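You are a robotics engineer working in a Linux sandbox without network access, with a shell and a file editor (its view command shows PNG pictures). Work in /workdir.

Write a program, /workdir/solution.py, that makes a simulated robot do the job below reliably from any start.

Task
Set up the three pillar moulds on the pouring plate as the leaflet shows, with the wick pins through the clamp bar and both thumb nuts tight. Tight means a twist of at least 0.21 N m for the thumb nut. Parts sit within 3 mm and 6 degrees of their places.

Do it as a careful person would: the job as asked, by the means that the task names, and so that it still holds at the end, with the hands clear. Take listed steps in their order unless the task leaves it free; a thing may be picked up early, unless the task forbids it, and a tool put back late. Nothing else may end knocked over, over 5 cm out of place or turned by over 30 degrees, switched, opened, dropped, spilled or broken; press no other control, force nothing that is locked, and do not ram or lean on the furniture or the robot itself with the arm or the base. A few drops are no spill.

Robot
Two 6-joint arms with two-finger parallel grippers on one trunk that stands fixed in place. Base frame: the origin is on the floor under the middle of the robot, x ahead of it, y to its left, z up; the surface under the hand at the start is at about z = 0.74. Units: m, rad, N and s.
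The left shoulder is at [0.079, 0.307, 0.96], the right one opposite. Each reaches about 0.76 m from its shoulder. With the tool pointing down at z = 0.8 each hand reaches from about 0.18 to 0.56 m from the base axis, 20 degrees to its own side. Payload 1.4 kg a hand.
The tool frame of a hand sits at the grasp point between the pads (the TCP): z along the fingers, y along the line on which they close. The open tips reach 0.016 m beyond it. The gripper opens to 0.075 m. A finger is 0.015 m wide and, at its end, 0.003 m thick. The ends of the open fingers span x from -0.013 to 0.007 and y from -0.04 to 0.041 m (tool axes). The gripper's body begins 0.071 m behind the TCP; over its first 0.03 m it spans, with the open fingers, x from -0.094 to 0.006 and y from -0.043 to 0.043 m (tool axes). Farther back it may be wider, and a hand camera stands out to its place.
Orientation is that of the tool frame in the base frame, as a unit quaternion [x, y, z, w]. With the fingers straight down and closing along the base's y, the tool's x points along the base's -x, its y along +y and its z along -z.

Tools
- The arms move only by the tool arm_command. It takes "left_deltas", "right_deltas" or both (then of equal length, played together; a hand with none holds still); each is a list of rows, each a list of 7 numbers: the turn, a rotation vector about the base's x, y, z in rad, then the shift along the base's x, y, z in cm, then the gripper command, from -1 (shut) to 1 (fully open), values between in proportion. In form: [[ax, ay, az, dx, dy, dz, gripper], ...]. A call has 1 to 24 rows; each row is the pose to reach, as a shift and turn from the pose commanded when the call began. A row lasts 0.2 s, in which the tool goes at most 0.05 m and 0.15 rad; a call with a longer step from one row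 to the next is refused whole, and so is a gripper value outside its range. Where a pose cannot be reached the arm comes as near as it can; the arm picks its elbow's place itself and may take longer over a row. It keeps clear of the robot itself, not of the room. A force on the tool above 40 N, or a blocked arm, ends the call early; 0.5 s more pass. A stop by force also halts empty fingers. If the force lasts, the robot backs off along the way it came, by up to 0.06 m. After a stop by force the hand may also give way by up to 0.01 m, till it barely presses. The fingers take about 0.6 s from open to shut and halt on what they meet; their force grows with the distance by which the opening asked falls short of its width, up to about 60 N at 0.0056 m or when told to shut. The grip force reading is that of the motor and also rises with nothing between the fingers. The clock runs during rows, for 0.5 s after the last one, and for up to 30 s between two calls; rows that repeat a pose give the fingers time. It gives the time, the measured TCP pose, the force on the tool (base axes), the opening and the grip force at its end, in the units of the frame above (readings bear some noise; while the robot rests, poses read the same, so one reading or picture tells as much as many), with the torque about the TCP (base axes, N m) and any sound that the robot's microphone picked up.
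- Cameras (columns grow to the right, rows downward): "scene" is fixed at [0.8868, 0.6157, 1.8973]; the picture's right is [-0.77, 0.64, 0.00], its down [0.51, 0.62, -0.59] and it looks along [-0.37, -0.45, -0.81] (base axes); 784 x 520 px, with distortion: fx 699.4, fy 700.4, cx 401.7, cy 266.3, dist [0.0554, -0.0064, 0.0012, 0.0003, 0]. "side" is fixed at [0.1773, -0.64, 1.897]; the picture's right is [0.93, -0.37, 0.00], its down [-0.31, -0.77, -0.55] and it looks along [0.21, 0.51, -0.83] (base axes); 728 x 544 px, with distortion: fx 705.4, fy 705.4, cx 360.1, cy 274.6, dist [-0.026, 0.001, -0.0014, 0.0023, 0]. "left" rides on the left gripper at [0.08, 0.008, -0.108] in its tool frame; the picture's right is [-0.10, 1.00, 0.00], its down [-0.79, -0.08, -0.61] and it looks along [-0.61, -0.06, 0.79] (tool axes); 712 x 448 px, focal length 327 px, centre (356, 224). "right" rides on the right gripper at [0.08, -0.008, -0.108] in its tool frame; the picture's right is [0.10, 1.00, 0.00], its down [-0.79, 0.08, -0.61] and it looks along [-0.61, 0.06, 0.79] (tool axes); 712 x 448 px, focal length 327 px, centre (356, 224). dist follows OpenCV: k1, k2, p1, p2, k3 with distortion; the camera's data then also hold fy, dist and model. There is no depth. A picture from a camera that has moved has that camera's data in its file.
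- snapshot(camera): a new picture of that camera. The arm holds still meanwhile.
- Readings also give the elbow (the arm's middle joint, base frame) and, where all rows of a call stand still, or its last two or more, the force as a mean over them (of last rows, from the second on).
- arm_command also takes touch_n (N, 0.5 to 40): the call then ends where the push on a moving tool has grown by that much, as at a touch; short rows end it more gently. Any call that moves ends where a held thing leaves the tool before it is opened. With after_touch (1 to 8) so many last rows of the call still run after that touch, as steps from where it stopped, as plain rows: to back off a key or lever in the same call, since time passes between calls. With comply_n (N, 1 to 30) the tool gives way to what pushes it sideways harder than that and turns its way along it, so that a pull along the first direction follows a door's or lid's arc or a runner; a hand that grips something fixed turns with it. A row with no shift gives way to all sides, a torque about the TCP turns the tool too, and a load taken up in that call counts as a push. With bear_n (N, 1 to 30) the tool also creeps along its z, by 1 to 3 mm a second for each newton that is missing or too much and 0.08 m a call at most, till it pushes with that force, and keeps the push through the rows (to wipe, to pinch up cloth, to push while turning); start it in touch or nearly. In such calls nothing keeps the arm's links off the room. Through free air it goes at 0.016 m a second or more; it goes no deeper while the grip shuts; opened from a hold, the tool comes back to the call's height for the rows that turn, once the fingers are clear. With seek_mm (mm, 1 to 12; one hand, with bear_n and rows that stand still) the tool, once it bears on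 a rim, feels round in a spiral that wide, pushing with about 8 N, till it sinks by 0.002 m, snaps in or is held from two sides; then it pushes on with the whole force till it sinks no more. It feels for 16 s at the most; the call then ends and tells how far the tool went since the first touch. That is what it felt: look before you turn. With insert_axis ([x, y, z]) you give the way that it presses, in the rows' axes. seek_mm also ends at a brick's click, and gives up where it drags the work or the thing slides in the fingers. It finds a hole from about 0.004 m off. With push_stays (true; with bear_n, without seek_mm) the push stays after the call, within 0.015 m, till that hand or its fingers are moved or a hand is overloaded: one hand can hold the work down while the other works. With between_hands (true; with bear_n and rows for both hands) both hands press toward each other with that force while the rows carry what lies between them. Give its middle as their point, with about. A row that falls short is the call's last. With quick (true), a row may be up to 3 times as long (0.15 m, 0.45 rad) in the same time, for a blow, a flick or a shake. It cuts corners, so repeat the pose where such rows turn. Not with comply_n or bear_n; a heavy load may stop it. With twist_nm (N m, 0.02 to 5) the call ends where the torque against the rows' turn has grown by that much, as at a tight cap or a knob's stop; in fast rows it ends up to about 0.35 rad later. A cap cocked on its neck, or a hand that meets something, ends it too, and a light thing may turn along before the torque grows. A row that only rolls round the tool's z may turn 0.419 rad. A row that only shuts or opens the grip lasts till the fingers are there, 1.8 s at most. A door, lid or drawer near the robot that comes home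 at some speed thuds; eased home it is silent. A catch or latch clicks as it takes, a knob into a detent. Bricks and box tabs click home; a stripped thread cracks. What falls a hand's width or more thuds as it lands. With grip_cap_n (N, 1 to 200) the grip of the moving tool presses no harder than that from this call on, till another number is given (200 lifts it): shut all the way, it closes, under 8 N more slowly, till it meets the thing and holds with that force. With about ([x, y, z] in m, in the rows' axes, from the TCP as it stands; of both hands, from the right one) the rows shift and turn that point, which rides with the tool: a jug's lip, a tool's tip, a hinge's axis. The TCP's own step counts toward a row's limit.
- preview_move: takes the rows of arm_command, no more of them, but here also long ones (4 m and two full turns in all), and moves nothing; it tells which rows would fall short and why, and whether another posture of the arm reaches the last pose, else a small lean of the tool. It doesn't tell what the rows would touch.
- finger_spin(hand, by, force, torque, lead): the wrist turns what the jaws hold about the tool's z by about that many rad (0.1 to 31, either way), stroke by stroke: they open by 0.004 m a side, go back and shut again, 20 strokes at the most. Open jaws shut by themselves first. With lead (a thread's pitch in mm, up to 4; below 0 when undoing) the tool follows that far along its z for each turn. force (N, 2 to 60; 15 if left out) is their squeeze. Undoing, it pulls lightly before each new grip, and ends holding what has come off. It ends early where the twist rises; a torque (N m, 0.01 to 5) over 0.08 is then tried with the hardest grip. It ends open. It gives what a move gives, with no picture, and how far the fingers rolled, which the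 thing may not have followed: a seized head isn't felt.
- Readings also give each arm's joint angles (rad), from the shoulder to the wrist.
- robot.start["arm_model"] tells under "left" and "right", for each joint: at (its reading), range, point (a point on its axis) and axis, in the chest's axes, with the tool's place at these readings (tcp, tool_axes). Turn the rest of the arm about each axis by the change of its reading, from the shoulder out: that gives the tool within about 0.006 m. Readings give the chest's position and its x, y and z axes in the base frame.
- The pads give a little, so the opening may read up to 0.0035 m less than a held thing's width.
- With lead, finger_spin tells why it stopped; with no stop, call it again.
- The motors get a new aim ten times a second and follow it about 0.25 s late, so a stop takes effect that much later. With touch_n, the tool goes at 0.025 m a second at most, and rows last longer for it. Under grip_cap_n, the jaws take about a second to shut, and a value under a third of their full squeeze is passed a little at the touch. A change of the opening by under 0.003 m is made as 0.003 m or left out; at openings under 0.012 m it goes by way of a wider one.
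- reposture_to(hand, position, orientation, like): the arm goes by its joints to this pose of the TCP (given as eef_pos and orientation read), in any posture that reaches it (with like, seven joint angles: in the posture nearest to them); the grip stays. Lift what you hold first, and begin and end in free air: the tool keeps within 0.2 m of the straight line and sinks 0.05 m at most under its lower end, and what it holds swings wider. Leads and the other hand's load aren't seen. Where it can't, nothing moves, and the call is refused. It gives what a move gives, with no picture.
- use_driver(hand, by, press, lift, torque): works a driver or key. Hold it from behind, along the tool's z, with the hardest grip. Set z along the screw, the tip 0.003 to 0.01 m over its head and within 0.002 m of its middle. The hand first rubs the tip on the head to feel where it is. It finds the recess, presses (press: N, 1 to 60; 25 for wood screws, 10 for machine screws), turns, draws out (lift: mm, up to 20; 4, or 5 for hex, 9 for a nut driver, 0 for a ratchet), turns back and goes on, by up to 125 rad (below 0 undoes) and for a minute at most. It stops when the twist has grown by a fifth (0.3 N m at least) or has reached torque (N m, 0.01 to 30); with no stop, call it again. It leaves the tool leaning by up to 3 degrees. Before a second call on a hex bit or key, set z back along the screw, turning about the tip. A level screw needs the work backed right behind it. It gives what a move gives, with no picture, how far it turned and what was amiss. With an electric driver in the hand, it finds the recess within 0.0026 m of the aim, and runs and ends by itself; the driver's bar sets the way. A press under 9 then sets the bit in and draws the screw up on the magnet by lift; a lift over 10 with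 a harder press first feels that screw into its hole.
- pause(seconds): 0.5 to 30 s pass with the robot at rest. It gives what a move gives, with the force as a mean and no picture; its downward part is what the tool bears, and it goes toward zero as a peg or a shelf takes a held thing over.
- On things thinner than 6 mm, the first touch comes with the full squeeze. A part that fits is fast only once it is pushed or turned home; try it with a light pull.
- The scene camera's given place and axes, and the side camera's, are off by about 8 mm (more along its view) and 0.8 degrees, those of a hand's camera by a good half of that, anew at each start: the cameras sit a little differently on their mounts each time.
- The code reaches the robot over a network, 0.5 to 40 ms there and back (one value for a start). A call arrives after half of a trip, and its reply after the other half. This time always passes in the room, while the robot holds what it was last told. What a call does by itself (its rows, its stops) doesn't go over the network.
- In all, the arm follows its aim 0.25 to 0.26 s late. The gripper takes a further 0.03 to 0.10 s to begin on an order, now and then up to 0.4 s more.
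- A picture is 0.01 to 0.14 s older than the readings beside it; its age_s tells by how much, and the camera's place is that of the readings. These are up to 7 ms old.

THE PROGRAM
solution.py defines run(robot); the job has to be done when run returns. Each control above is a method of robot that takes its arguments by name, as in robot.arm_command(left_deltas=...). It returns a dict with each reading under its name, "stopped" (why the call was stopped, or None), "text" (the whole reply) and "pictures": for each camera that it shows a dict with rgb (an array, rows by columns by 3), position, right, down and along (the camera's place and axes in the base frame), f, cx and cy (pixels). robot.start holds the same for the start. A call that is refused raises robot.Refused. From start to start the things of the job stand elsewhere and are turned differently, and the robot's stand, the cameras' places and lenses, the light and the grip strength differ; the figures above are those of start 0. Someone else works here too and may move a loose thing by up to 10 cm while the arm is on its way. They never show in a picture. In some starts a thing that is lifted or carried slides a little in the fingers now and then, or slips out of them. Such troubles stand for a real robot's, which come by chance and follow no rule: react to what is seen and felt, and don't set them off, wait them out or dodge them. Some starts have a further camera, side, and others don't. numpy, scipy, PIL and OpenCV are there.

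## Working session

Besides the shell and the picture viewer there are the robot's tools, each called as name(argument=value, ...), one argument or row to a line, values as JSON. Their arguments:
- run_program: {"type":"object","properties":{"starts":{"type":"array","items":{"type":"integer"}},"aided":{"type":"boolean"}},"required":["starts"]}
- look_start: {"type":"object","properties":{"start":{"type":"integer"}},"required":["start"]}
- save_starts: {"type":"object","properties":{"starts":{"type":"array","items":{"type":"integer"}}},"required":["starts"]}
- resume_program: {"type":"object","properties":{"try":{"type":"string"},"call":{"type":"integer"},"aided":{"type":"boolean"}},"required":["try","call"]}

Start 0 reads:
time_s: 0.0
left_eef_pos: [0.2965, 0.408, 0.9695]
left_orientation: [-0.001, 1.0, 0.007, -0.002]
left_ft_force: [0.1, 0.2, 0.3]
left_wrist_torque: [0.02, 0.0, -0.01]
left_width: 0.075
left_finger_force: 0.0
left_joint angles: [-0.36, 0.106, 0.0, 1.756, 1.278, 1.587, -0.358]
left_elbow: [0.1051, 0.3169, 1.222]
right_eef_pos: [0.3616, -0.2358, 0.9714]
right_orientation: [0.001, 1.0, 0.004, 0.003]
right_ft_force: [0.7, -0.4, 0.1]
right_wrist_torque: [0.01, 0.0, -0.04]
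right_width: 0.075
right_finger_force: 0.0
right_joint angles: [0.182, 0.298, 0.0, 1.513, 1.323, 1.566, 0.182]
right_elbow: [0.1559, -0.2821, 1.212]
chest position: [0.0, -0.0001, 0.96]
chest axes: [[1.0, 0.0, 0.0], [0.0, 1.0, 0.0], [0.0, 0.0, 1.0]]
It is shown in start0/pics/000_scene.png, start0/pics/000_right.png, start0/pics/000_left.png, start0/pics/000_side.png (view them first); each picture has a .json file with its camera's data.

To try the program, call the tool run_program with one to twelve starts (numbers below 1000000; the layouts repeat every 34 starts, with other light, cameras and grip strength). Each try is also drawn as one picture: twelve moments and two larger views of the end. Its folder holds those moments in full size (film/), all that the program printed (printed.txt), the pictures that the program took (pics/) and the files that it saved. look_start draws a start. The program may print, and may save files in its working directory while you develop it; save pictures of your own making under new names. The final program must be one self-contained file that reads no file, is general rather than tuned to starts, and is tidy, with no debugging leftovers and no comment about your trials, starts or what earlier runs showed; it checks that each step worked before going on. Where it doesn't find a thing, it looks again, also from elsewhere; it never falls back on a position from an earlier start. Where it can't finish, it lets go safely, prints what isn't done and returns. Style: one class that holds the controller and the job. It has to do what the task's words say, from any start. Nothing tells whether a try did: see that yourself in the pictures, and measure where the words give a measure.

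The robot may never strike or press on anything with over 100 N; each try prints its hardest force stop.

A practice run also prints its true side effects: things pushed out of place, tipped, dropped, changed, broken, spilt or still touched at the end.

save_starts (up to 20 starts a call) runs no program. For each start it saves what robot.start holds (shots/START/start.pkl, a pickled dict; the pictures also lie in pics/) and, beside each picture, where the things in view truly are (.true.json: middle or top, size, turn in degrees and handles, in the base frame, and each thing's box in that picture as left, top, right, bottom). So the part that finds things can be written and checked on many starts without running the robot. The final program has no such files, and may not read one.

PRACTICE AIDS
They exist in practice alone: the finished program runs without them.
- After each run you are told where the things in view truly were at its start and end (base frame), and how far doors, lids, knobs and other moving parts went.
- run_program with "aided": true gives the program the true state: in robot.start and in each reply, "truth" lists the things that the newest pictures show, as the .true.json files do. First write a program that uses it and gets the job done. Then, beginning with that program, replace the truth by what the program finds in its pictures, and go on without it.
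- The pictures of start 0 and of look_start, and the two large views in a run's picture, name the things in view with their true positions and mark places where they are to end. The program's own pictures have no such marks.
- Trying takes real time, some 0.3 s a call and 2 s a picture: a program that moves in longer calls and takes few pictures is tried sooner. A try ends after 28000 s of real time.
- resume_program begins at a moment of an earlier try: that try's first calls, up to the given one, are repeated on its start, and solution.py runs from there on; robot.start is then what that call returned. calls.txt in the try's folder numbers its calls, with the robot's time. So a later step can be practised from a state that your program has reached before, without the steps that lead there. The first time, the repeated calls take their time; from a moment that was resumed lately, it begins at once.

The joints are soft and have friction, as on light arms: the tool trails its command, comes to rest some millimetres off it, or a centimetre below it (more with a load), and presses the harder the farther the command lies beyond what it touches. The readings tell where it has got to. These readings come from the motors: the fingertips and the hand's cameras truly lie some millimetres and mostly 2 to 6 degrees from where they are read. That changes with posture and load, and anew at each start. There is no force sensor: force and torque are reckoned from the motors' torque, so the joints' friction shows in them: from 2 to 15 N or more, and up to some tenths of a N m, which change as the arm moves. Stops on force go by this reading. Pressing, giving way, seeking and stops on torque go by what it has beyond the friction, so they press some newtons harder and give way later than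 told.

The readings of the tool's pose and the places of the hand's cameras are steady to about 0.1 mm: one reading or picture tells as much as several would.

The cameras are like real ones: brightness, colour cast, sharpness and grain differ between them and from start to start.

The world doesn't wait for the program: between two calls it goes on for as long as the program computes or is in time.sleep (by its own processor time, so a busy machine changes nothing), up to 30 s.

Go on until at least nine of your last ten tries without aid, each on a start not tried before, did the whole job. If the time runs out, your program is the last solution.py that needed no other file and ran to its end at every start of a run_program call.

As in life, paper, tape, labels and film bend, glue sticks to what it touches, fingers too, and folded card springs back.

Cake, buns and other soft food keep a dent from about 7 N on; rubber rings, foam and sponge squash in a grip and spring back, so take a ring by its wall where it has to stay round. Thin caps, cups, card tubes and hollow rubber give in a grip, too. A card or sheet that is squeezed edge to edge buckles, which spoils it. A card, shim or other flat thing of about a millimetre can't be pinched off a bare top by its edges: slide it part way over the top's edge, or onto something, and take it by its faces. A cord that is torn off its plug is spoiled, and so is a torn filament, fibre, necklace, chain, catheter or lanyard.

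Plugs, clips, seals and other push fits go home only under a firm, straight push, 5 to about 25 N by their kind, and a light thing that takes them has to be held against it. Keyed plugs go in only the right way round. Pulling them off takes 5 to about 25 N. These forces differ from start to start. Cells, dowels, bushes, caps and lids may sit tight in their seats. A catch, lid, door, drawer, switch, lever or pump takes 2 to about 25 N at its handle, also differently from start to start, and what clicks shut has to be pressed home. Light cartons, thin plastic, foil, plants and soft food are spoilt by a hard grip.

```bash
cd /workdir; ls -laR . | head -50; nproc; free -g; python3 -c "import sys, numpy, scipy, cv2, PIL; print(sys.version, numpy.__version__, scipy.__version__, cv2.__version__, PIL.__version__)"
```

```text
.:
total 16
drwxr-xr-x  4 agent agent 4096 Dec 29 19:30 .
drwxr-xr-x 22 root  root  4096 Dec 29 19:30 ..
drwxr-xr-x  2 agent agent 4096 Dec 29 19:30 pics
drwxr-xr-x  3 agent agent 4096 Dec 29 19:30 start0

./pics:
total 8
drwxr-xr-x 2 agent agent 4096 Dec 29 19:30 .
drwxr-xr-x 4 agent agent 4096 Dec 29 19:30 ..

./start0:
total 12
drwxr-xr-x 3 agent agent 4096 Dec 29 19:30 .
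drwxr-xr-x 4 agent agent 4096 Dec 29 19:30 ..
drwxr-xr-x 2 agent agent 4096 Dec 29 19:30 pics

./start0/pics:
total 2156
drwxr-xr-x 2 agent agent   4096 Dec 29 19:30 .
drwxr-xr-x 3 agent agent   4096 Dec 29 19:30 ..
-rw-r--r-- 1 agent agent    198 Jan  1  1970 000_left.json
-rw-r--r-- 1 agent agent 389550 Jan  1  1970 000_left.png
-rw-r--r-- 1 agent agent    199 Jan  1  1970 000_right.json
-rw-r--r-- 1 agent agent 438259 Jan  1  1970 000_right.png
-rw-r--r-- 1 agent agent    275 Jan  1  1970 000_scene.json
-rw-r--r-- 1 agent agent 691954 Jan  1  1970 000_scene.png
-rw-r--r-- 1 agent agent    272 Jan  1  1970 000_side.json
-rw-r--r-- 1 agent agent 657813 Jan  1  1970 000_side.png
2
               total        used        free      shared  buff/cache   available
Mem:               3           0           3           0           0           3
Swap:              0           0           0
3.13.15 (main, Aug  5 2026, 12:25:43) [GCC 15.3.0] 2.3.5 1.16.1 4.12.0 12.3.0
```

View /workdir/start0/pics/000_scene.png

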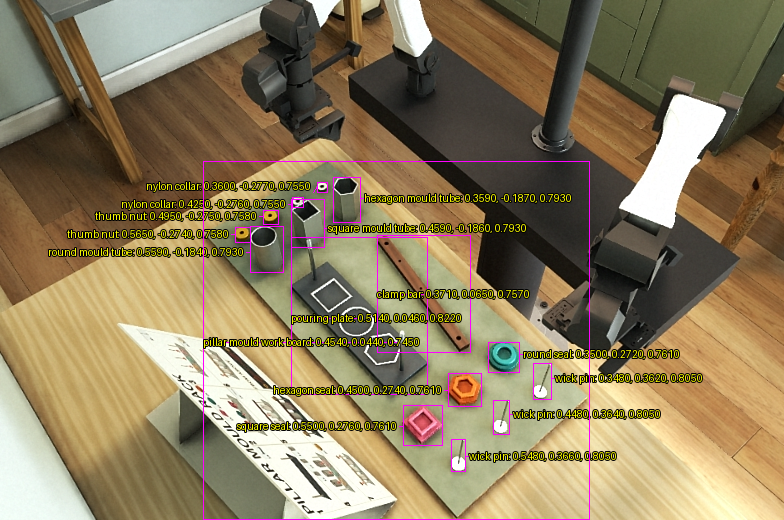

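View /workdir/start0/pics/000_right.png

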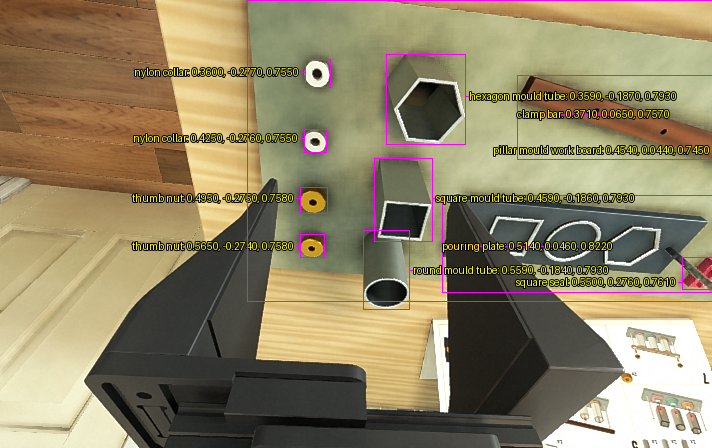

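View /workdir/start0/pics/000_left.png

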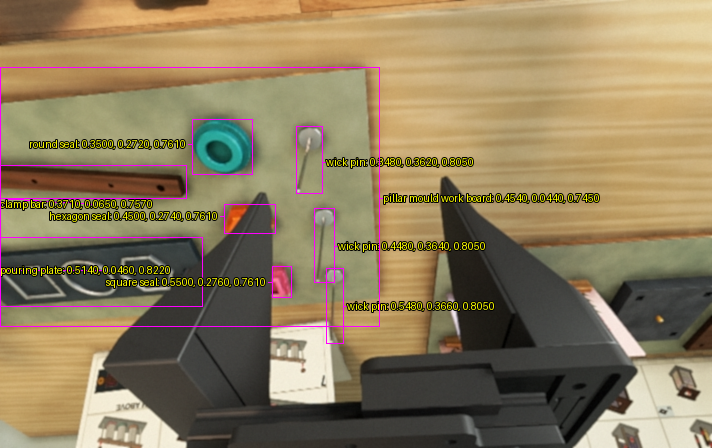

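View /workdir/start0/pics/000_side.png

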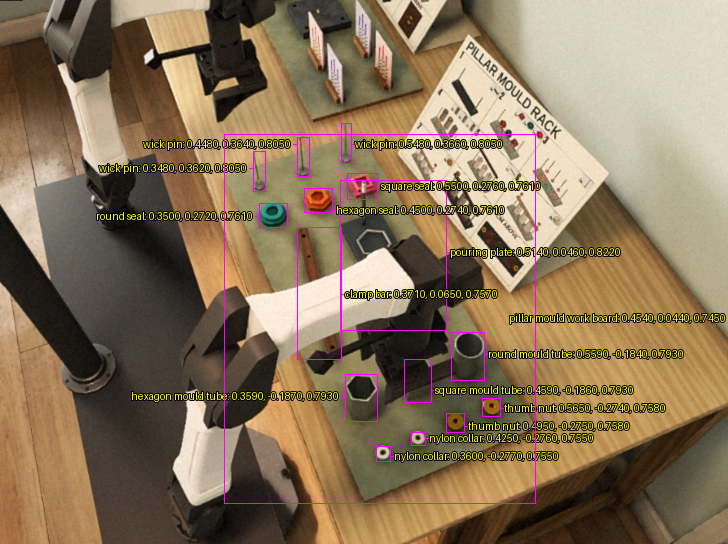

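save_starts(
  starts=[0,1,2,3,4,5,6,7,8,9,10,11,12,13,14,15,16,17,18,19],
)

```text
shots/0: start.pkl, pics/000_scene.true.json, pics/000_right.true.json, pics/000_left.true.json, pics/000_side.true.json
shots/1: start.pkl, pics/000_scene.true.json, pics/000_right.true.json, pics/000_left.true.json, pics/000_side.true.json
shots/2: start.pkl, pics/000_scene.true.json, pics/000_right.true.json, pics/000_left.true.json, pics/000_side.true.json
shots/3: start.pkl, pics/000_scene.true.json, pics/000_right.true.json, pics/000_left.true.json, pics/000_side.true.json
shots/4: start.pkl, pics/000_scene.true.json, pics/000_right.true.json, pics/000_left.true.json, pics/000_side.true.json
shots/5: start.pkl, pics/000_scene.true.json, pics/000_right.true.json, pics/000_left.true.json, pics/000_side.true.json
shots/6: start.pkl, pics/000_scene.true.json, pics/000_right.true.json, pics/000_left.true.json, pics/000_side.true.json
shots/7: start.pkl, pics/000_scene.true.json, pics/000_right.true.json, pics/000_left.true.json, pics/000_side.true.json
shots/8: start.pkl, pics/000_scene.true.json, pics/000_right.true.json, pics/000_left.true.json, pics/000_side.true.json
shots/9: start.pkl, pics/000_scene.true.json, pics/000_right.true.json, pics/000_left.true.json, pics/000_side.true.json
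shots/10: start.pkl, pics/000_scene.true.json, pics/000_right.true.json, pics/000_left.true.json, pics/000_side.true.json
shots/11: start.pkl, pics/000_scene.true.json, pics/000_right.true.json, pics/000_left.true.json, pics/000_side.true.json
shots/12: start.pkl, pics/000_scene.true.json, pics/000_right.true.json, pics/000_left.true.json, pics/000_side.true.json
shots/13: start.pkl, pics/000_scene.true.json, pics/000_right.true.json, pics/000_left.true.json, pics/000_side.true.json
shots/14: start.pkl, pics/000_scene.true.json, pics/000_right.true.json, pics/000_left.true.json, pics/000_side.true.json
shots/15: start.pkl, pics/000_scene.true.json, pics/000_right.true.json, pics/000_left.true.json, pics/000_side.true.json
shots/16: start.pkl, pics/000_scene.true.json, pics/000_right.true.json, pics/000_left.true.json, pics/000_side.true.json
shots/17: start.pkl, pics/000_scene.true.json, pics/000_right.true.json, pics/000_left.true.json, pics/000_side.true.json
shots/18: start.pkl, pics/000_scene.true.json, pics/000_right.true.json, pics/000_left.true.json, pics/000_side.true.json
shots/19: start.pkl, pics/000_scene.true.json, pics/000_right.true.json, pics/000_left.true.json, pics/000_side.true.json
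```

```bash
cd /workdir; cat start0/pics/*.json; ls -R shots | head -40
```

```text
{"position": [0.2171, 0.4148, 1.0781], "right": [0.0952, 0.9954, 0.0151], "down": [0.7896, -0.0847, 0.6076], "along": [0.6061, -0.0459, -0.794], "f": 327.3, "cx": 356.0, "cy": 224.0, "age_s": 0.073}{"position": [0.2815, -0.2437, 1.0786], "right": [-0.0971, 0.9952, 0.0069], "down": [0.7838, 0.0721, 0.6168], "along": [0.6134, 0.0653, -0.7871], "f": 327.3, "cx": 356.0, "cy": 224.0, "age_s": 0.078}{"position": [0.8868, 0.6157, 1.8973], "right": [-0.7719, 0.6358, 0.0], "down": [0.5138, 0.6238, -0.589], "along": [-0.3745, -0.4546, -0.8081], "f": 699.4, "cx": 401.7, "cy": 266.3, "fy": 700.4, "dist": [0.0554, -0.0064, 0.0012, 0.0003, 0], "model": "radial", "age_s": 0.073}{"position": [0.1773, -0.64, 1.897], "right": [0.9271, -0.3748, 0.0], "down": [-0.3122, -0.7723, -0.5532], "along": [0.2074, 0.5129, -0.833], "f": 705.4, "cx": 360.1, "cy": 274.6, "fy": 705.4, "dist": [-0.026, 0.001, -0.0014, 0.0023, 0], "model": "radial", "age_s": 0.092}shots:
0
1
10
11
12
13
14
15
16
17
18
19
2
3
4
5
6
7
8
9

shots/0:
pics
start.pkl

shots/0/pics:
000_left.json
000_left.png
000_left.true.json
000_right.json
000_right.png
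000_right.true.json
000_scene.json
000_scene.png
000_scene.true.json
000_side.json
000_side.png
000_side.true.json
```

save_starts(
  starts=[20,21,22,23,24,25,26,27,28,29,30,31,32,33],
)

```text
shots/20: start.pkl, pics/000_scene.true.json, pics/000_right.true.json, pics/000_left.true.json, pics/000_side.true.json
shots/21: start.pkl, pics/000_scene.true.json, pics/000_right.true.json, pics/000_left.true.json, pics/000_side.true.json
shots/22: start.pkl, pics/000_scene.true.json, pics/000_right.true.json, pics/000_left.true.json, pics/000_side.true.json
shots/23: start.pkl, pics/000_scene.true.json, pics/000_right.true.json, pics/000_left.true.json, pics/000_side.true.json
shots/24: start.pkl, pics/000_scene.true.json, pics/000_right.true.json, pics/000_left.true.json, pics/000_side.true.json
shots/25: start.pkl, pics/000_scene.true.json, pics/000_right.true.json, pics/000_left.true.json, pics/000_side.true.json
shots/26: start.pkl, pics/000_scene.true.json, pics/000_right.true.json, pics/000_left.true.json, pics/000_side.true.json
shots/27: start.pkl, pics/000_scene.true.json, pics/000_right.true.json, pics/000_left.true.json, pics/000_side.true.json
shots/28: start.pkl, pics/000_scene.true.json, pics/000_right.true.json, pics/000_left.true.json, pics/000_side.true.json
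shots/29: start.pkl, pics/000_scene.true.json, pics/000_right.true.json, pics/000_left.true.json, pics/000_side.true.json
shots/30: start.pkl, pics/000_scene.true.json, pics/000_right.true.json, pics/000_left.true.json, pics/000_side.true.json
shots/31: start.pkl, pics/000_scene.true.json, pics/000_right.true.json, pics/000_left.true.json, pics/000_side.true.json
shots/32: start.pkl, pics/000_scene.true.json, pics/000_right.true.json, pics/000_left.true.json, pics/000_side.true.json
shots/33: start.pkl, pics/000_scene.true.json, pics/000_right.true.json, pics/000_left.true.json, pics/000_side.true.json
```

```bash
cd /workdir; cat shots/0/pics/000_scene.true.json; echo; python3 -c "
import pickle
s=pickle.load(open('shots/0/start.pkl','rb'))
for k,v in s.items():
    if k=='pictures':
        for c,p in v.items(): print(c,{a:(b if a!='rgb' else b.shape) for a,b in p.items()})
    else: print(k,repr(v))
"
```

```text
{"time_s": 0.0, "things": [{"name": "pouring plate", "centre": [0.514, 0.046, 0.822], "size": [0.3, 0.09, 0.143], "yaw": -89.0, "tilt": 0, "foot_top_z": [0.751, 0.893], "box": [291, 237, 427, 394]}, {"name": "hexagon seal", "centre": [0.45, 0.274, 0.761], "size": [0.06, 0.052, 0.02], "yaw": -89.0, "tilt": 0, "foot_top_z": [0.751, 0.771], "box": [448, 373, 481, 406]}, {"name": "wick pin", "centre": [0.548, 0.366, 0.805], "size": [0.024, 0.024, 0.108], "yaw": -89.0, "tilt": 0, "foot_top_z": [0.751, 0.859], "box": [451, 439, 465, 471]}, {"name": "hexagon mould tube", "centre": [0.359, -0.187, 0.793], "size": [0.053, 0.046, 0.085], "yaw": -89.0, "tilt": 0, "foot_top_z": [0.751, 0.836], "box": [333, 177, 360, 222]}, {"name": "round seal", "centre": [0.35, 0.272, 0.761], "size": [0.056, 0.056, 0.02], "yaw": -89.0, "tilt": 0, "foot_top_z": [0.751, 0.771], "box": [488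, 342, 519, 372]}, {"name": "wick pin", "centre": [0.448, 0.364, 0.805], "size": [0.024, 0.024, 0.108], "yaw": -89.0, "tilt": 0, "foot_top_z": [0.751, 0.859], "box": [493, 400, 509, 434]}, {"name": "round mould tube", "centre": [0.559, -0.184, 0.793], "size": [0.05, 0.05, 0.085], "yaw": -89.0, "tilt": 0, "foot_top_z": [0.751, 0.836], "box": [250, 226, 283, 272]}, {"name": "square seal", "centre": [0.55, 0.276, 0.761], "size": [0.048, 0.048, 0.02], "yaw": -89.0, "tilt": 0, "foot_top_z": [0.751, 0.771], "box": [403, 405, 442, 445]}, {"name": "wick pin", "centre": [0.348, 0.362, 0.805], "size": [0.024, 0.024, 0.108], "yaw": -89.0, "tilt": 0, "foot_top_z": [0.751, 0.859], "box": [533, 363, 551, 399]}, {"name": "square mould tube", "centre": [0.459, -0.186, 0.793], "size": [0.042, 0.042, 0.085], "yaw": -89.0, "tilt": 0, "foot_top_z": [0.751, 0.836], "box": [291, 199, 324, 247]}, {"name": "clamp bar", "centre": [0.371, 0.065, 0.757], "size": [0.3, 0.022, 0.012], "yaw": -98.0, "tilt": 0, "foot_top_z": [0.751, 0.763], "box": [377, 235, 470, 352]}, {"name": "nylon collar", "centre": [0.36, -0.277, 0.755], "size": [0.022, 0.022, 0.009], "yaw": -89.0, "tilt": 0, "foot_top_z": [0.751, 0.76], "box": [317, 182, 327, 192]}, {"name": "nylon collar", "centre": [0.425, -0.276, 0.755], "size": [0.022, 0.022, 0.009], "yaw": -89.0, "tilt": 0, "foot_top_z": [0.751, 0.76], "box": [292, 197, 303, 207]}, {"name": "thumb nut", "centre": [0.495, -0.275, 0.758], "size": [0.029, 0.029, 0.015], "yaw": -89.0, "tilt": 0, "foot_top_z": [0.751, 0.766], "box": [263, 210, 278, 224]}, {"name": "thumb nut", "centre": [0.565, -0.274, 0.758], "size": [0.029, 0.029, 0.015], "yaw": -89.0, "tilt": 0, "foot_top_z": [0.751, 0.766], "box": [235, 227, 250, 242]}, {"name": "pillar mould work board", "centre": [0.454,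 0.044, 0.745], "size": [0.76, 0.32, 0.011], "yaw": -89.0, "tilt": 0, "foot_top_z": [0.74, 0.751], "box": [203, 161, 589, 519]}]}
stopped None
text 'time_s: 0.0\nleft_eef_pos: [0.2965, 0.408, 0.9695]\nleft_orientation: [-0.001, 1.0, 0.007, -0.002]\nleft_ft_force: [0.1, 0.2, 0.3]\nleft_wrist_torque: [0.02, 0.0, -0.01]\nleft_width: 0.075\nleft_finger_force: 0.0\nleft_joint angles: [-0.36, 0.106, 0.0, 1.756, 1.278, 1.587, -0.358]\nleft_elbow: [0.1051, 0.3169, 1.222]\nright_eef_pos: [0.3616, -0.2358, 0.9714]\nright_orientation: [0.001, 1.0, 0.004, 0.003]\nright_ft_force: [0.7, -0.4, 0.1]\nright_wrist_torque: [0.01, 0.0, -0.04]\nright_width: 0.075\nright_finger_force: 0.0\nright_joint angles: [0.182, 0.298, 0.0, 1.513, 1.323, 1.566, 0.182]\nright_elbow: [0.1559, -0.2821, 1.212]\nchest position: [0.0, -0.0001, 0.96]\nchest axes: [[1.0, 0.0, 0.0], [0.0, 1.0, 0.0], [0.0, 0.0, 1.0]]'
time_s 0.0
left_eef_pos [0.2965, 0.408, 0.9695]
left_orientation [-0.001, 1.0, 0.007, -0.002]
left_ft_force [0.1, 0.2, 0.3]
left_wrist_torque [0.02, 0.0, -0.01]
left_width 0.075
left_finger_force 0.0
left_joint angles [-0.36, 0.106, 0.0, 1.756, 1.278, 1.587, -0.358]
left_elbow [0.1051, 0.3169, 1.222]
right_eef_pos [0.3616, -0.2358, 0.9714]
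right_orientation [0.001, 1.0, 0.004, 0.003]
right_ft_force [0.7, -0.4, 0.1]
right_wrist_torque [0.01, 0.0, -0.04]
right_width 0.075
right_finger_force 0.0
right_joint angles [0.182, 0.298, 0.0, 1.513, 1.323, 1.566, 0.182]
right_elbow [0.1559, -0.2821, 1.212]
chest position [0.0, -0.0001, 0.96]
chest axes [[1.0, 0.0, 0.0], [0.0, 1.0, 0.0], [0.0, 0.0, 1.0]]
scene {'position': array([0.8868, 0.6157, 1.8973]), 'right': array([-0.7719,  0.6358,  0.    ]), 'down': array([ 0.5138,  0.6238, -0.589 ]), 'along': array([-0.3745, -0.4546, -0.8081]), 'f': 699.4, 'cx': 401.7, 'cy': 266.3, 'fy': 700.4, 'dist': array([ 0.0554, -0.0064,  0.0012,  0.0003,  0.    ]), 'model': 'radial', 'age_s': 0.073, 'rgb': (520, 784, 3)}
right {'position': array([ 0.2815, -0.2437,  1.0786]), 'right': array([-0.0971,  0.9952,  0.0069]), 'down': array([0.7838, 0.0721, 0.6168]), 'along': array([ 0.6134,  0.0653, -0.7871]), 'f': 327.3, 'cx': 356.0, 'cy': 224.0, 'age_s': 0.078, 'rgb': (448, 712, 3)}
left {'position': array([0.2171, 0.4148, 1.0781]), 'right': array([0.0952, 0.9954, 0.0151]), 'down': array([ 0.7896, -0.0847,  0.6076]), 'along': array([ 0.6061, -0.0459, -0.794 ]), 'f': 327.3, 'cx': 356.0, 'cy': 224.0, 'age_s': 0.073, 'rgb': (448, 712, 3)}
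side {'position': array([ 0.1773, -0.64  ,  1.897 ]), 'right': array([ 0.9271, -0.3748,  0.    ]), 'down': array([-0.3122, -0.7723, -0.5532]), 'along': array([ 0.2074,  0.5129, -0.833 ]), 'f': 705.4, 'cx': 360.1, 'cy': 274.6, 'fy': 705.4, 'dist': array([-0.026 ,  0.001 , -0.0014,  0.0023,  0.    ]), 'model': 'radial', 'age_s': 0.092, 'rgb': (544, 728, 3)}
arm_model {'left': {'at': [-0.35971, 0.10699, 0.0, 1.75545, 1.27706, 1.58563, -0.35814], 'range': [[-2.58309, 3.01942], [-1.53589, 2.05949], [0.0, 0.0], [0.03491, 3.05433], [-1.53589, 1.53589], [0.03491, 3.10669], [-2.05949, 2.05949]], 'point': [[0.06, 0.3, -0.0409], [0.0787, 0.307, 0.0], [0.0787, 0.307, 0.0], [0.1051, 0.3169, 0.2625], [0.3409, 0.4056, 0.2495], [0.378, 0.4196, 0.1756], [0.3409, 0.4062, 0.1402]], 'axis': [[0.0, 0.0, -1.0], [-0.352, 0.936, 0.0], [0.0, 0.0, 0.0], [-0.352, 0.936, 0.0], [-0.352, 0.936, 0.0], [0.936, 0.352, 0.0021], [0.0033, -0.0146, 0.9999]], 'slides': [False, False, False, False, False, False, False], 'tcp': [0.2965, 0.4081, 0.0093], 'tool_axes': [[-1.0, -0.0017, 0.0033], [-0.0016, 0.9999, 0.0146], [-0.0033, 0.0146, -0.9999]]}, 'right': {'at': [0.18117, 0.29897, 0.0, 1.51303, 1.32279, 1.56539, 0.18239], 'range': [[-2.58309, 3.01942], [-1.53589, 2.05949], [0.0, 0.0], [0.03491, 3.05433], [-1.53589, 1.53589], [0.03491, 3.10669], [-2.05949, 2.05949]], 'point': [[0.06, -0.3, -0.0409], [0.0797, -0.2964, 0.0], [0.0797, -0.2964, 0.0], [0.1561, -0.2824, 0.2523], [0.4043, -0.2369, 0.252], [0.4436, -0.2298, 0.1783], [0.405, -0.2366, 0.1427]], 'axis': [[0.0, 0.0, 1.0], [-0.1801, 0.9836, 0.0], [0.0, 0.0, 0.0], [-0.1801, 0.9836, 0.0], [-0.1801, 0.9836, 0.0], [-0.9836, -0.1801, -0.0069], [0.0058, 0.0065, -1.0]], 'slides': [False, False, False, False, False, False, False], 'tcp': [0.3617, -0.2357, 0.0115],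 'tool_axes': [[-1.0, 0.0012, -0.0058], [0.0012, 1.0, 0.0065], [0.0058, 0.0065, -1.0]]}}
```

```bash
mkdir -p /workdir/v /workdir/dev; cd /workdir; cat > dev/sheet.py <<'EOF'
import pickle, numpy as np, cv2, sys
def load(i): return pickle.load(open(f'/workdir/shots/{i}/start.pkl','rb'))
def save(name, rgb): cv2.imwrite(f'/workdir/v/{name}.png', rgb[..., ::-1])
if __name__=='__main__':
    for cam in ['scene','side']:
        for k in range(0,34,6):
            ims=[]
            for i in range(k,min(k+6,34)):
                s=load(i)
                if cam in s['pictures']:
                    im=cv2.resize(s['pictures'][cam]['rgb'],(784,520)).copy()
                else: im=np.zeros((520,784,3),np.uint8)
                cv2.putText(im,str(i),(10,30),0,1,(255,0,0),2)
                ims.append(im)
            while len(ims)<6: ims.append(np.zeros((520,784,3),np.uint8))
            save(f'sheet_{cam}_{k}', np.vstack([np.hstack(ims[j:j+2]) for j in (0,2,4)]))
    for i in range(34):
        s=load(i); print(i, {c:(p['rgb'].shape[:2], np.round(p['position'],2).tolist(), p['f']) for c,p in s['pictures'].items()})
EOF
python3 dev/sheet.py
```

```text
0 {'scene': ((520, 784), [0.89, 0.62, 1.9], 699.4), 'right': ((448, 712), [0.28, -0.24, 1.08], 327.3), 'left': ((448, 712), [0.22, 0.41, 1.08], 327.3), 'side': ((544, 728), [0.18, -0.64, 1.9], 705.4)}
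1 {'scene': ((520, 784), [0.37, 0.72, 1.58], 533.5), 'right': ((448, 712), [0.24, -0.1, 1.08], 327.3), 'left': ((448, 712), [0.18, 0.47, 1.08], 327.3), 'side': ((544, 728), [0.73, -0.29, 1.59], 597.3)}
2 {'scene': ((520, 784), [0.71, -0.33, 1.55], 599.0), 'right': ((448, 712), [0.22, -0.14, 1.1], 327.3), 'left': ((448, 712), [0.18, 0.48, 1.08], 327.3), 'side': ((544, 728), [-0.26, -0.75, 2.08], 705.4)}
3 {'scene': ((520, 784), [0.73, 0.03, 1.63], 653.3), 'right': ((448, 712), [0.19, -0.05, 1.08], 327.3), 'left': ((448, 712), [0.14, 0.51, 1.12], 327.3), 'side': ((544, 728), [0.06, 0.3, 1.76], 690.7)}
4 {'scene': ((520, 784), [0.63, -0.32, 1.57], 592.6), 'right': ((448, 712), [0.24, -0.12, 1.08], 327.3), 'left': ((448, 712), [0.17, 0.49, 1.1], 327.3), 'side': ((544, 728), [0.08, 0.86, 1.38], 705.4)}
5 {'scene': ((520, 784), [0.89, -0.31, 1.47], 573.9), 'right': ((448, 712), [0.23, -0.14, 1.08], 327.3), 'left': ((448, 712), [0.27, 0.2, 1.08], 327.3), 'side': ((544, 728), [0.22, 0.81, 1.47], 576.7)}
6 {'scene': ((520, 784), [0.07, -0.45, 1.7], 702.4), 'right': ((448, 712), [0.18, -0.48, 1.08], 327.3), 'left': ((448, 712), [0.19, 0.46, 1.13], 327.3), 'side': ((544, 728), [0.37, 0.57, 1.7], 550.9)}
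7 {'scene': ((520, 784), [0.67, -0.52, 1.46], 561.9), 'right': ((448, 712), [0.21, -0.27, 1.1], 327.3), 'left': ((448, 712), [0.22, 0.42, 1.08], 327.3), 'side': ((544, 728), [0.05, 0.04, 1.72], 646.8)}
8 {'scene': ((520, 784), [0.91, -0.08, 1.55], 643.8), 'right': ((448, 712), [0.17, -0.12, 1.13], 327.3), 'left': ((448, 712), [0.17, 0.48, 1.08], 327.3), 'side': ((544, 728), [0.0, -0.56, 1.8], 705.4)}
9 {'scene': ((520, 784), [0.84, -0.17, 1.58], 642.6), 'right': ((448, 712), [0.23, -0.25, 1.13], 327.3), 'left': ((448, 712), [0.21, 0.43, 1.12], 327.3), 'side': ((544, 728), [-0.16, -0.84, 2.14], 705.4)}
10 {'scene': ((520, 784), [0.87, -0.32, 1.49], 578.6), 'right': ((448, 712), [0.23, -0.13, 1.08], 327.3), 'left': ((448, 712), [0.19, 0.46, 1.08], 327.3), 'side': ((544, 728), [0.05, -0.68, 1.72], 705.4)}
11 {'scene': ((520, 784), [-0.1, -0.36, 1.69], 702.4), 'right': ((448, 712), [0.21, -0.42, 1.08], 327.3), 'left': ((448, 712), [0.25, 0.22, 1.08], 327.3), 'side': ((544, 728), [0.13, 0.41, 1.82], 520.7)}
12 {'scene': ((520, 784), [0.78, -0.21, 1.53], 599.4), 'right': ((448, 712), [0.27, -0.25, 1.11], 327.3), 'left': ((448, 712), [0.2, 0.45, 1.08], 327.3), 'side': ((544, 728), [-0.53, 1.2, 1.78], 705.4)}
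13 {'scene': ((520, 784), [0.56, -0.69, 1.46], 702.4), 'right': ((448, 712), [0.21, -0.43, 1.08], 327.3), 'left': ((448, 712), [0.15, 0.5, 1.08], 327.3), 'side': ((544, 728), [-0.3, -0.46, 1.46], 680.5)}
14 {'scene': ((520, 784), [0.89, -0.15, 1.65], 652.7), 'right': ((448, 712), [0.23, -0.25, 1.08], 327.3), 'left': ((448, 712), [0.22, 0.42, 1.08], 327.3), 'side': ((544, 728), [0.22, -0.4, 1.65], 630.0)}
15 {'scene': ((520, 784), [0.24, -0.51, 1.69], 702.4), 'right': ((448, 712), [0.19, -0.46, 1.11], 327.3), 'left': ((448, 712), [0.17, 0.48, 1.08], 327.3), 'side': ((544, 728), [-0.23, -0.71, 2.32], 705.4)}
16 {'scene': ((520, 784), [0.44, -0.62, 1.61], 702.4), 'right': ((448, 712), [0.21, -0.42, 1.08], 327.3), 'left': ((448, 712), [0.14, 0.51, 1.13], 327.3), 'side': ((544, 728), [0.07, 0.99, 1.84], 705.4)}
17 {'scene': ((520, 784), [-0.12, -0.39, 1.55], 627.7), 'right': ((448, 712), [0.21, -0.42, 1.08], 327.3), 'left': ((448, 712), [0.25, 0.23, 1.08], 327.3), 'side': ((544, 728), [0.7, -0.68, 1.45], 705.4)}
18 {'scene': ((520, 784), [0.4, -0.33, 1.56], 643.1), 'right': ((448, 712), [0.18, -0.08, 1.08], 327.3), 'left': ((448, 712), [0.14, 0.52, 1.1], 327.3), 'side': ((544, 728), [0.85, 0.69, 1.56], 568.4)}
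19 {'scene': ((520, 784), [0.53, -0.72, 1.49], 702.4), 'right': ((448, 712), [0.19, -0.46, 1.1], 327.3), 'left': ((448, 712), [0.17, 0.48, 1.08], 327.3), 'side': ((544, 728), [-0.61, -1.45, 2.22], 705.4)}
20 {'scene': ((520, 784), [0.84, 0.14, 1.63], 562.9), 'right': ((448, 712), [0.21, -0.18, 1.14], 327.3), 'left': ((448, 712), [0.19, 0.46, 1.13], 327.3), 'side': ((544, 728), [0.08, -0.5, 1.92], 705.4)}
21 {'scene': ((520, 784), [0.68, -0.53, 1.36], 583.5), 'right': ((448, 712), [0.26, -0.21, 1.08], 327.3), 'left': ((448, 712), [0.2, 0.45, 1.08], 327.3), 'side': ((544, 728), [-0.22, 0.61, 1.36], 606.2)}
22 {'scene': ((520, 784), [0.22, -0.63, 1.85], 702.4), 'right': ((448, 712), [0.21, -0.17, 1.11], 327.3), 'left': ((448, 712), [0.19, 0.46, 1.08], 327.3), 'side': ((544, 728), [0.82, -0.16, 1.58], 637.7)}
23 {'scene': ((520, 784), [0.7, -0.41, 1.34], 582.0), 'right': ((448, 712), [0.19, -0.07, 1.08], 327.3), 'left': ((448, 712), [0.14, 0.52, 1.08], 327.3), 'side': ((544, 728), [0.21, 0.36, 1.75], 635.1)}
24 {'scene': ((520, 784), [0.58, -0.75, 1.47], 702.4), 'right': ((448, 712), [0.18, -0.48, 1.08], 327.3), 'left': ((448, 712), [0.19, 0.46, 1.08], 327.3), 'side': ((544, 728), [0.19, 0.06, 1.86], 543.6)}
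25 {'scene': ((520, 784), [0.2, 0.96, 1.36], 608.2), 'right': ((448, 712), [0.19, -0.07, 1.08], 327.3), 'left': ((448, 712), [0.26, 0.21, 1.08], 327.3), 'side': ((544, 728), [0.81, -0.68, 1.53], 705.4)}
26 {'scene': ((520, 784), [0.71, -0.71, 1.68], 702.4), 'right': ((448, 712), [0.18, -0.1, 1.12], 327.3), 'left': ((448, 712), [0.18, 0.48, 1.08], 327.3), 'side': ((544, 728), [0.04, -0.58, 1.8], 705.4)}
27 {'scene': ((520, 784), [0.74, -0.47, 1.47], 589.1), 'right': ((448, 712), [0.23, -0.26, 1.08], 327.3), 'left': ((448, 712), [0.22, 0.41, 1.08], 327.3), 'side': ((544, 728), [0.18, 0.1, 1.78], 658.1)}
28 {'scene': ((520, 784), [0.41, -0.83, 1.39], 702.4), 'right': ((448, 712), [0.15, -0.5, 1.12], 327.3), 'left': ((448, 712), [0.21, 0.43, 1.11], 327.3), 'side': ((544, 728), [0.02, 0.75, 1.87], 705.4)}
29 {'scene': ((520, 784), [0.79, -0.74, 1.51], 702.4), 'right': ((448, 712), [0.23, -0.13, 1.08], 327.3), 'left': ((448, 712), [0.17, 0.48, 1.08], 327.3), 'side': ((544, 728), [-0.16, -0.36, 1.38], 640.6)}
30 {'scene': ((520, 784), [-0.15, -0.43, 1.61], 702.4), 'right': ((448, 712), [0.21, -0.42, 1.07], 327.3), 'left': ((448, 712), [0.14, 0.51, 1.08], 327.3), 'side': ((544, 728), [0.72, -0.76, 1.84], 705.4)}
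31 {'scene': ((520, 784), [0.8, -0.31, 1.46], 595.7), 'right': ((448, 712), [0.18, -0.09, 1.1], 327.3), 'left': ((448, 712), [0.18, 0.48, 1.1], 327.3), 'side': ((544, 728), [0.18, 0.19, 1.77], 615.2)}
32 {'scene': ((520, 784), [0.71, -0.27, 1.51], 584.1), 'right': ((448, 712), [0.19, -0.07, 1.08], 327.3), 'left': ((448, 712), [0.14, 0.52, 1.1], 327.3), 'side': ((544, 728), [0.3, 0.9, 1.51], 557.7)}
33 {'scene': ((520, 784), [0.85, 0.17, 1.62], 611.9), 'right': ((448, 712), [0.19, -0.07, 1.08], 327.3), 'left': ((448, 712), [0.16, 0.5, 1.1], 327.3), 'side': ((544, 728), [0.15, 0.29, 1.77], 645.9)}
```

View /workdir/v/sheet_scene_0.png

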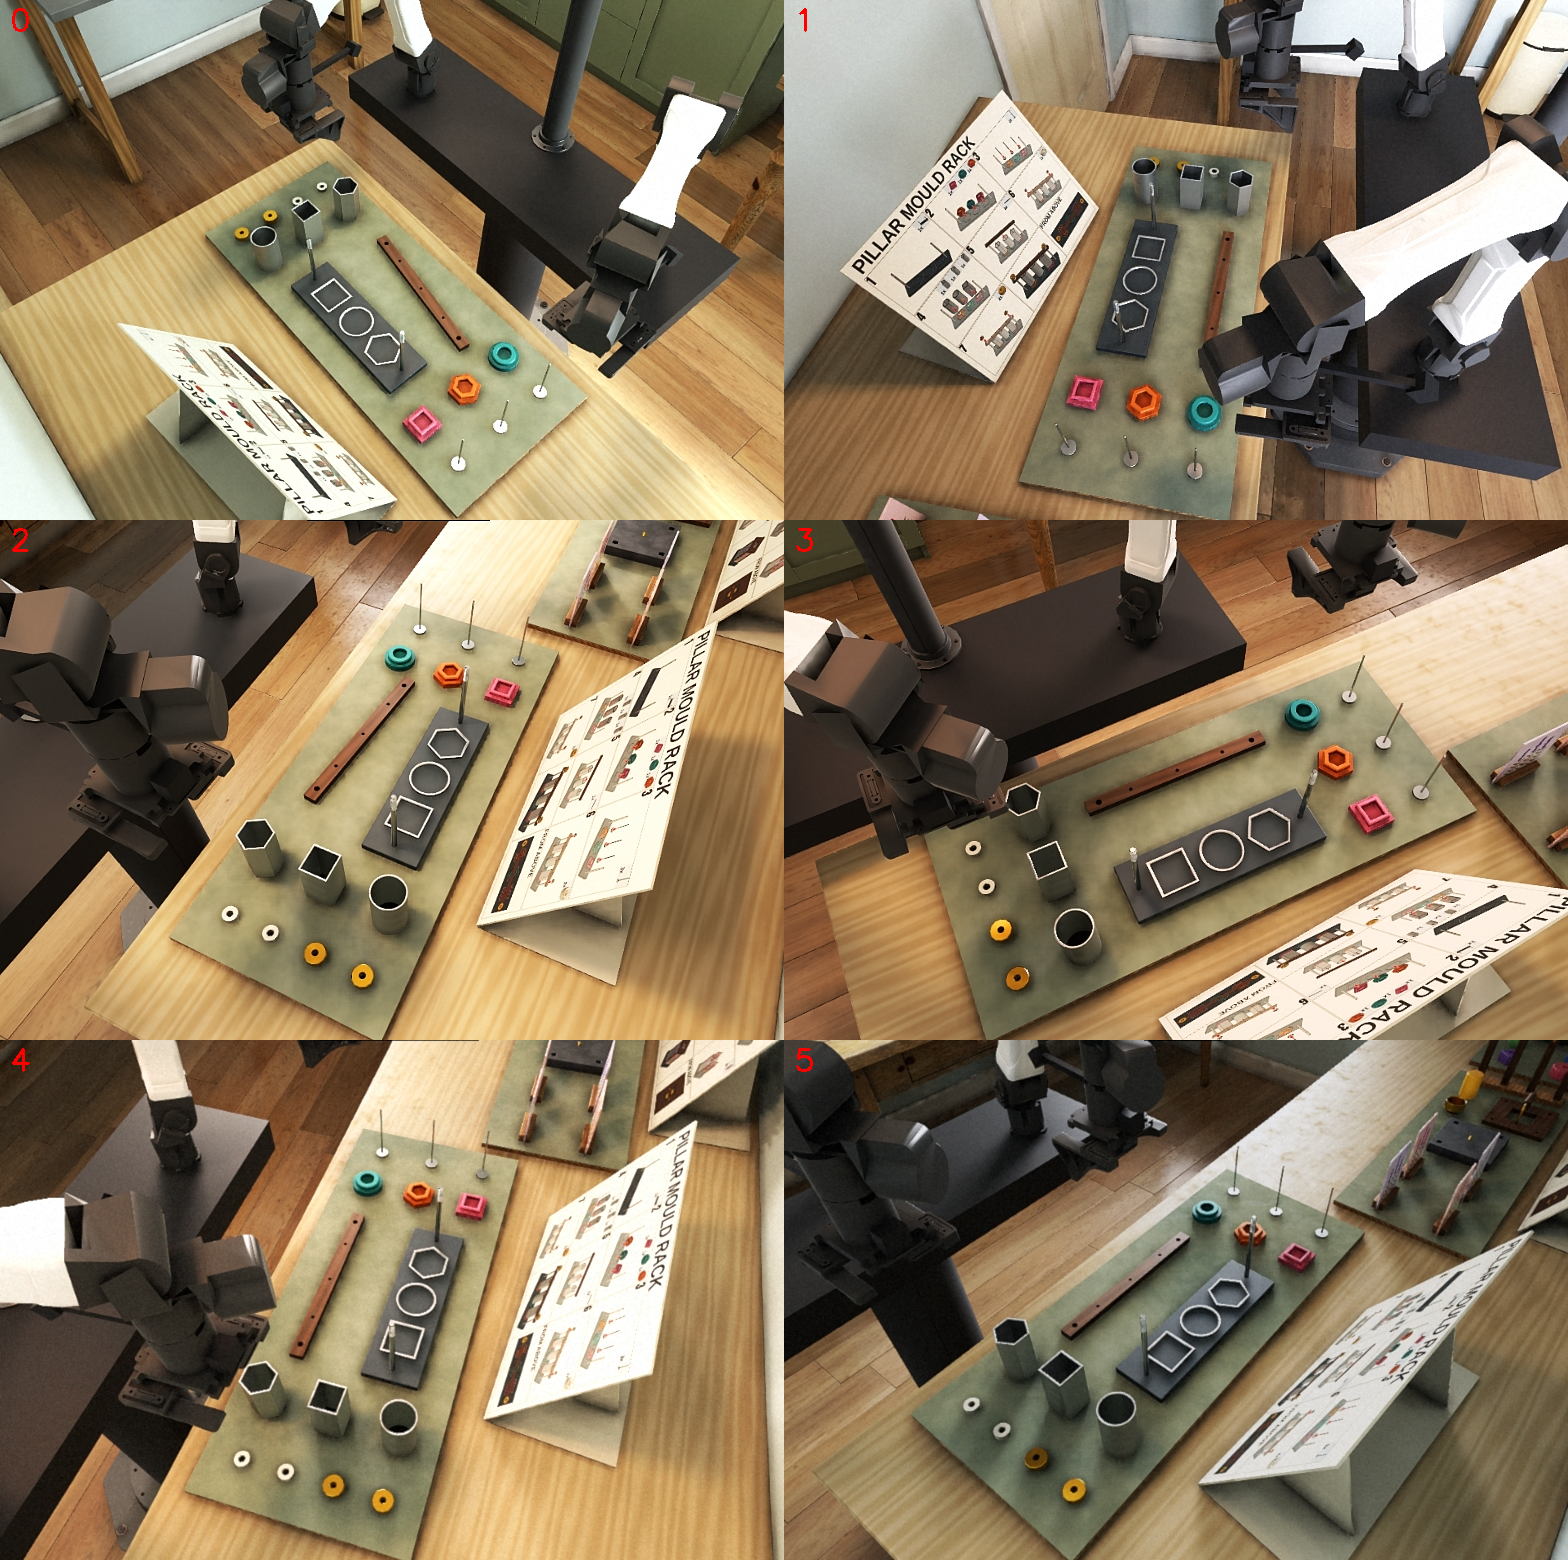

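```bash
cd /workdir; cat > dev/tab.py <<'EOF'
import json, numpy as np, glob
def truth(i):
    out={}
    for f in glob.glob(f'/workdir/shots/{i}/pics/*.true.json'):
        for t in json.load(open(f))['things']:
            out[(t['name'],tuple(t['centre']))]=t
    return list(out.values())
if __name__=='__main__':
  for i in range(34):
    T=truth(i)
    b=[t for t in T if t['name'].endswith('work board') and 'pillar' in t['name']][0]
    a=np.radians(b['yaw']); R=np.array([[np.cos(a),np.sin(a)],[-np.sin(a),np.cos(a)]])
    s=f"{i:2d} B {b['centre']} {b['yaw']} | "
    for t in sorted(T,key=lambda t:(t['name'],t['centre'][0])):
        if t is b: continue
        p=R@(np.array(t['centre'][:2])-b['centre'][:2])
        nm=''.join(w[:2] for w in t['name'].split())
        s+=f"{nm}({p[0]*1000:.0f},{p[1]*1000:.0f},{t['yaw']-b['yaw']:.0f}) "
    print(s)
EOF
python3 dev/tab.py
```

```text
 0 B [0.454, 0.044, 0.745] -89.0 | clba(-22,-83,-9) hemotu(229,-99,0) hese(-230,0,0) nyco(319,-100,0) nyco(319,-35,0) popl(-1,60,0) romotu(230,101,0) rose(-230,-100,0) sqmotu(230,1,0) sqse(-230,100,0) thnu(320,35,0) thnu(320,105,0) wipi(-320,-100,0) wipi(-320,-0,0) wipi(-320,100,0) 
 1 B [0.498, 0.18, 0.745] -90.0 | clba(-0,-90,0) hemotu(230,-100,0) hese(-230,0,0) nyco(320,-100,0) nyco(320,-35,0) popl(0,60,0) romotu(230,100,0) rose(-230,-100,0) sqmotu(230,-0,0) sqse(-230,100,0) thnu(320,35,0) thnu(320,105,0) wipi(-320,-100,0) wipi(-320,0,0) wipi(-320,100,0) 
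 2 B [0.449, 0.179, 0.745] -89.0 | clba(-38,-77,173) hemotu(229,-101,0) hese(-230,2,0) nyco(319,-102,0) nyco(319,-37,0) popl(0,60,0) romotu(231,99,0) rose(-231,-98,0) sqmotu(230,-1,0) sqse(-229,102,0) thnu(320,33,0) thnu(321,103,0) wipi(-321,-97,0) wipi(-320,3,0) wipi(-319,103,0) 
 3 B [0.357, 0.256, 0.745] -92.0 | clba(0,-90,0) hemotu(231,-100,0) hese(-229,-1,0) nyco(321,-100,0) nyco(320,-35,0) popl(-0,60,0) romotu(231,100,0) rose(-230,-101,0) sqmotu(230,0,0) sqse(-230,99,0) thnu(320,35,0) thnu(321,105,0) wipi(-320,-101,0) wipi(-319,-1,0) wipi(-320,99,0) 
 4 B [0.444, 0.202, 0.745] -90.0 | clba(-0,-90,0) hemotu(230,-99,0) hese(-230,-1,0) nyco(320,-99,0) nyco(320,-34,0) popl(0,60,0) romotu(230,101,0) rose(-230,-101,0) sqmotu(230,1,0) sqse(-230,99,0) thnu(320,36,0) thnu(320,106,0) wipi(-320,-101,0) wipi(-320,-1,0) wipi(-320,99,0) 
 5 B [0.5, 0.183, 0.745] -91.0 | clba(-0,-90,0) hemotu(230,-99,0) hese(-230,-1,0) nyco(320,-99,0) nyco(320,-34,0) popl(-1,60,0) romotu(229,101,0) rose(-230,-101,0) sqmotu(230,1,0) sqse(-231,99,0) thnu(319,36,0) thnu(319,106,0) wipi(-320,-102,0) wipi(-320,-2,0) wipi(-321,98,0) Traceback (most recent call last):
  File "/workdir/dev/tab.py", line 11, in <module>
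    b=[t for t in T if t['name'].endswith('work board') and 'pillar' in t['name']][0]
      ~~~~~~~~~~~~~~~~~~~~~~~~~~~~~~~~~~~~~~~~~~~~~~~~~~~~~~~~~~~~~~~~~~~~~~~~~~~~^^^
IndexError: list index out of range
```

look_start(
  start=7,
)

```text
time_s: 0.0
left_eef_pos: [0.2958, 0.4113, 0.9706]
left_orientation: [-0.001, 1.0, 0.005, 0.001]
left_ft_force: [-0.4, -0.7, 0.3]
left_wrist_torque: [0.01, -0.01, -0.01]
left_width: 0.0749
left_finger_force: 0.1
left_joint angles: [-0.374, 0.106, 0.0, 1.751, 1.279, 1.581, -0.372]
left_elbow: [0.1051, 0.317, 1.223]
right_eef_pos: [0.2924, -0.2657, 0.9965]
right_orientation: [0.0, 1.0, 0.003, 0.002]
right_ft_force: [0.5, 0.3, -0.4]
right_wrist_torque: [0.0, 0.0, -0.01]
right_width: 0.0749
right_finger_force: 0.1
right_joint angles: [0.12, 0.019, 0.0, 1.74, 1.377, 1.566, 0.12]
right_elbow: [0.085, -0.2971, 1.2241]
chest position: [0.0001, 0.0001, 0.9598]
chest axes: [[1.0, 0.0, 0.0], [0.0, 1.0, 0.0], [0.0, 0.0, 1.0]]
pictures: runs/003_start7/pics/000_scene.png, runs/003_start7/pics/000_right.png, runs/003_start7/pics/000_left.png, runs/003_start7/pics/000_side.png
```

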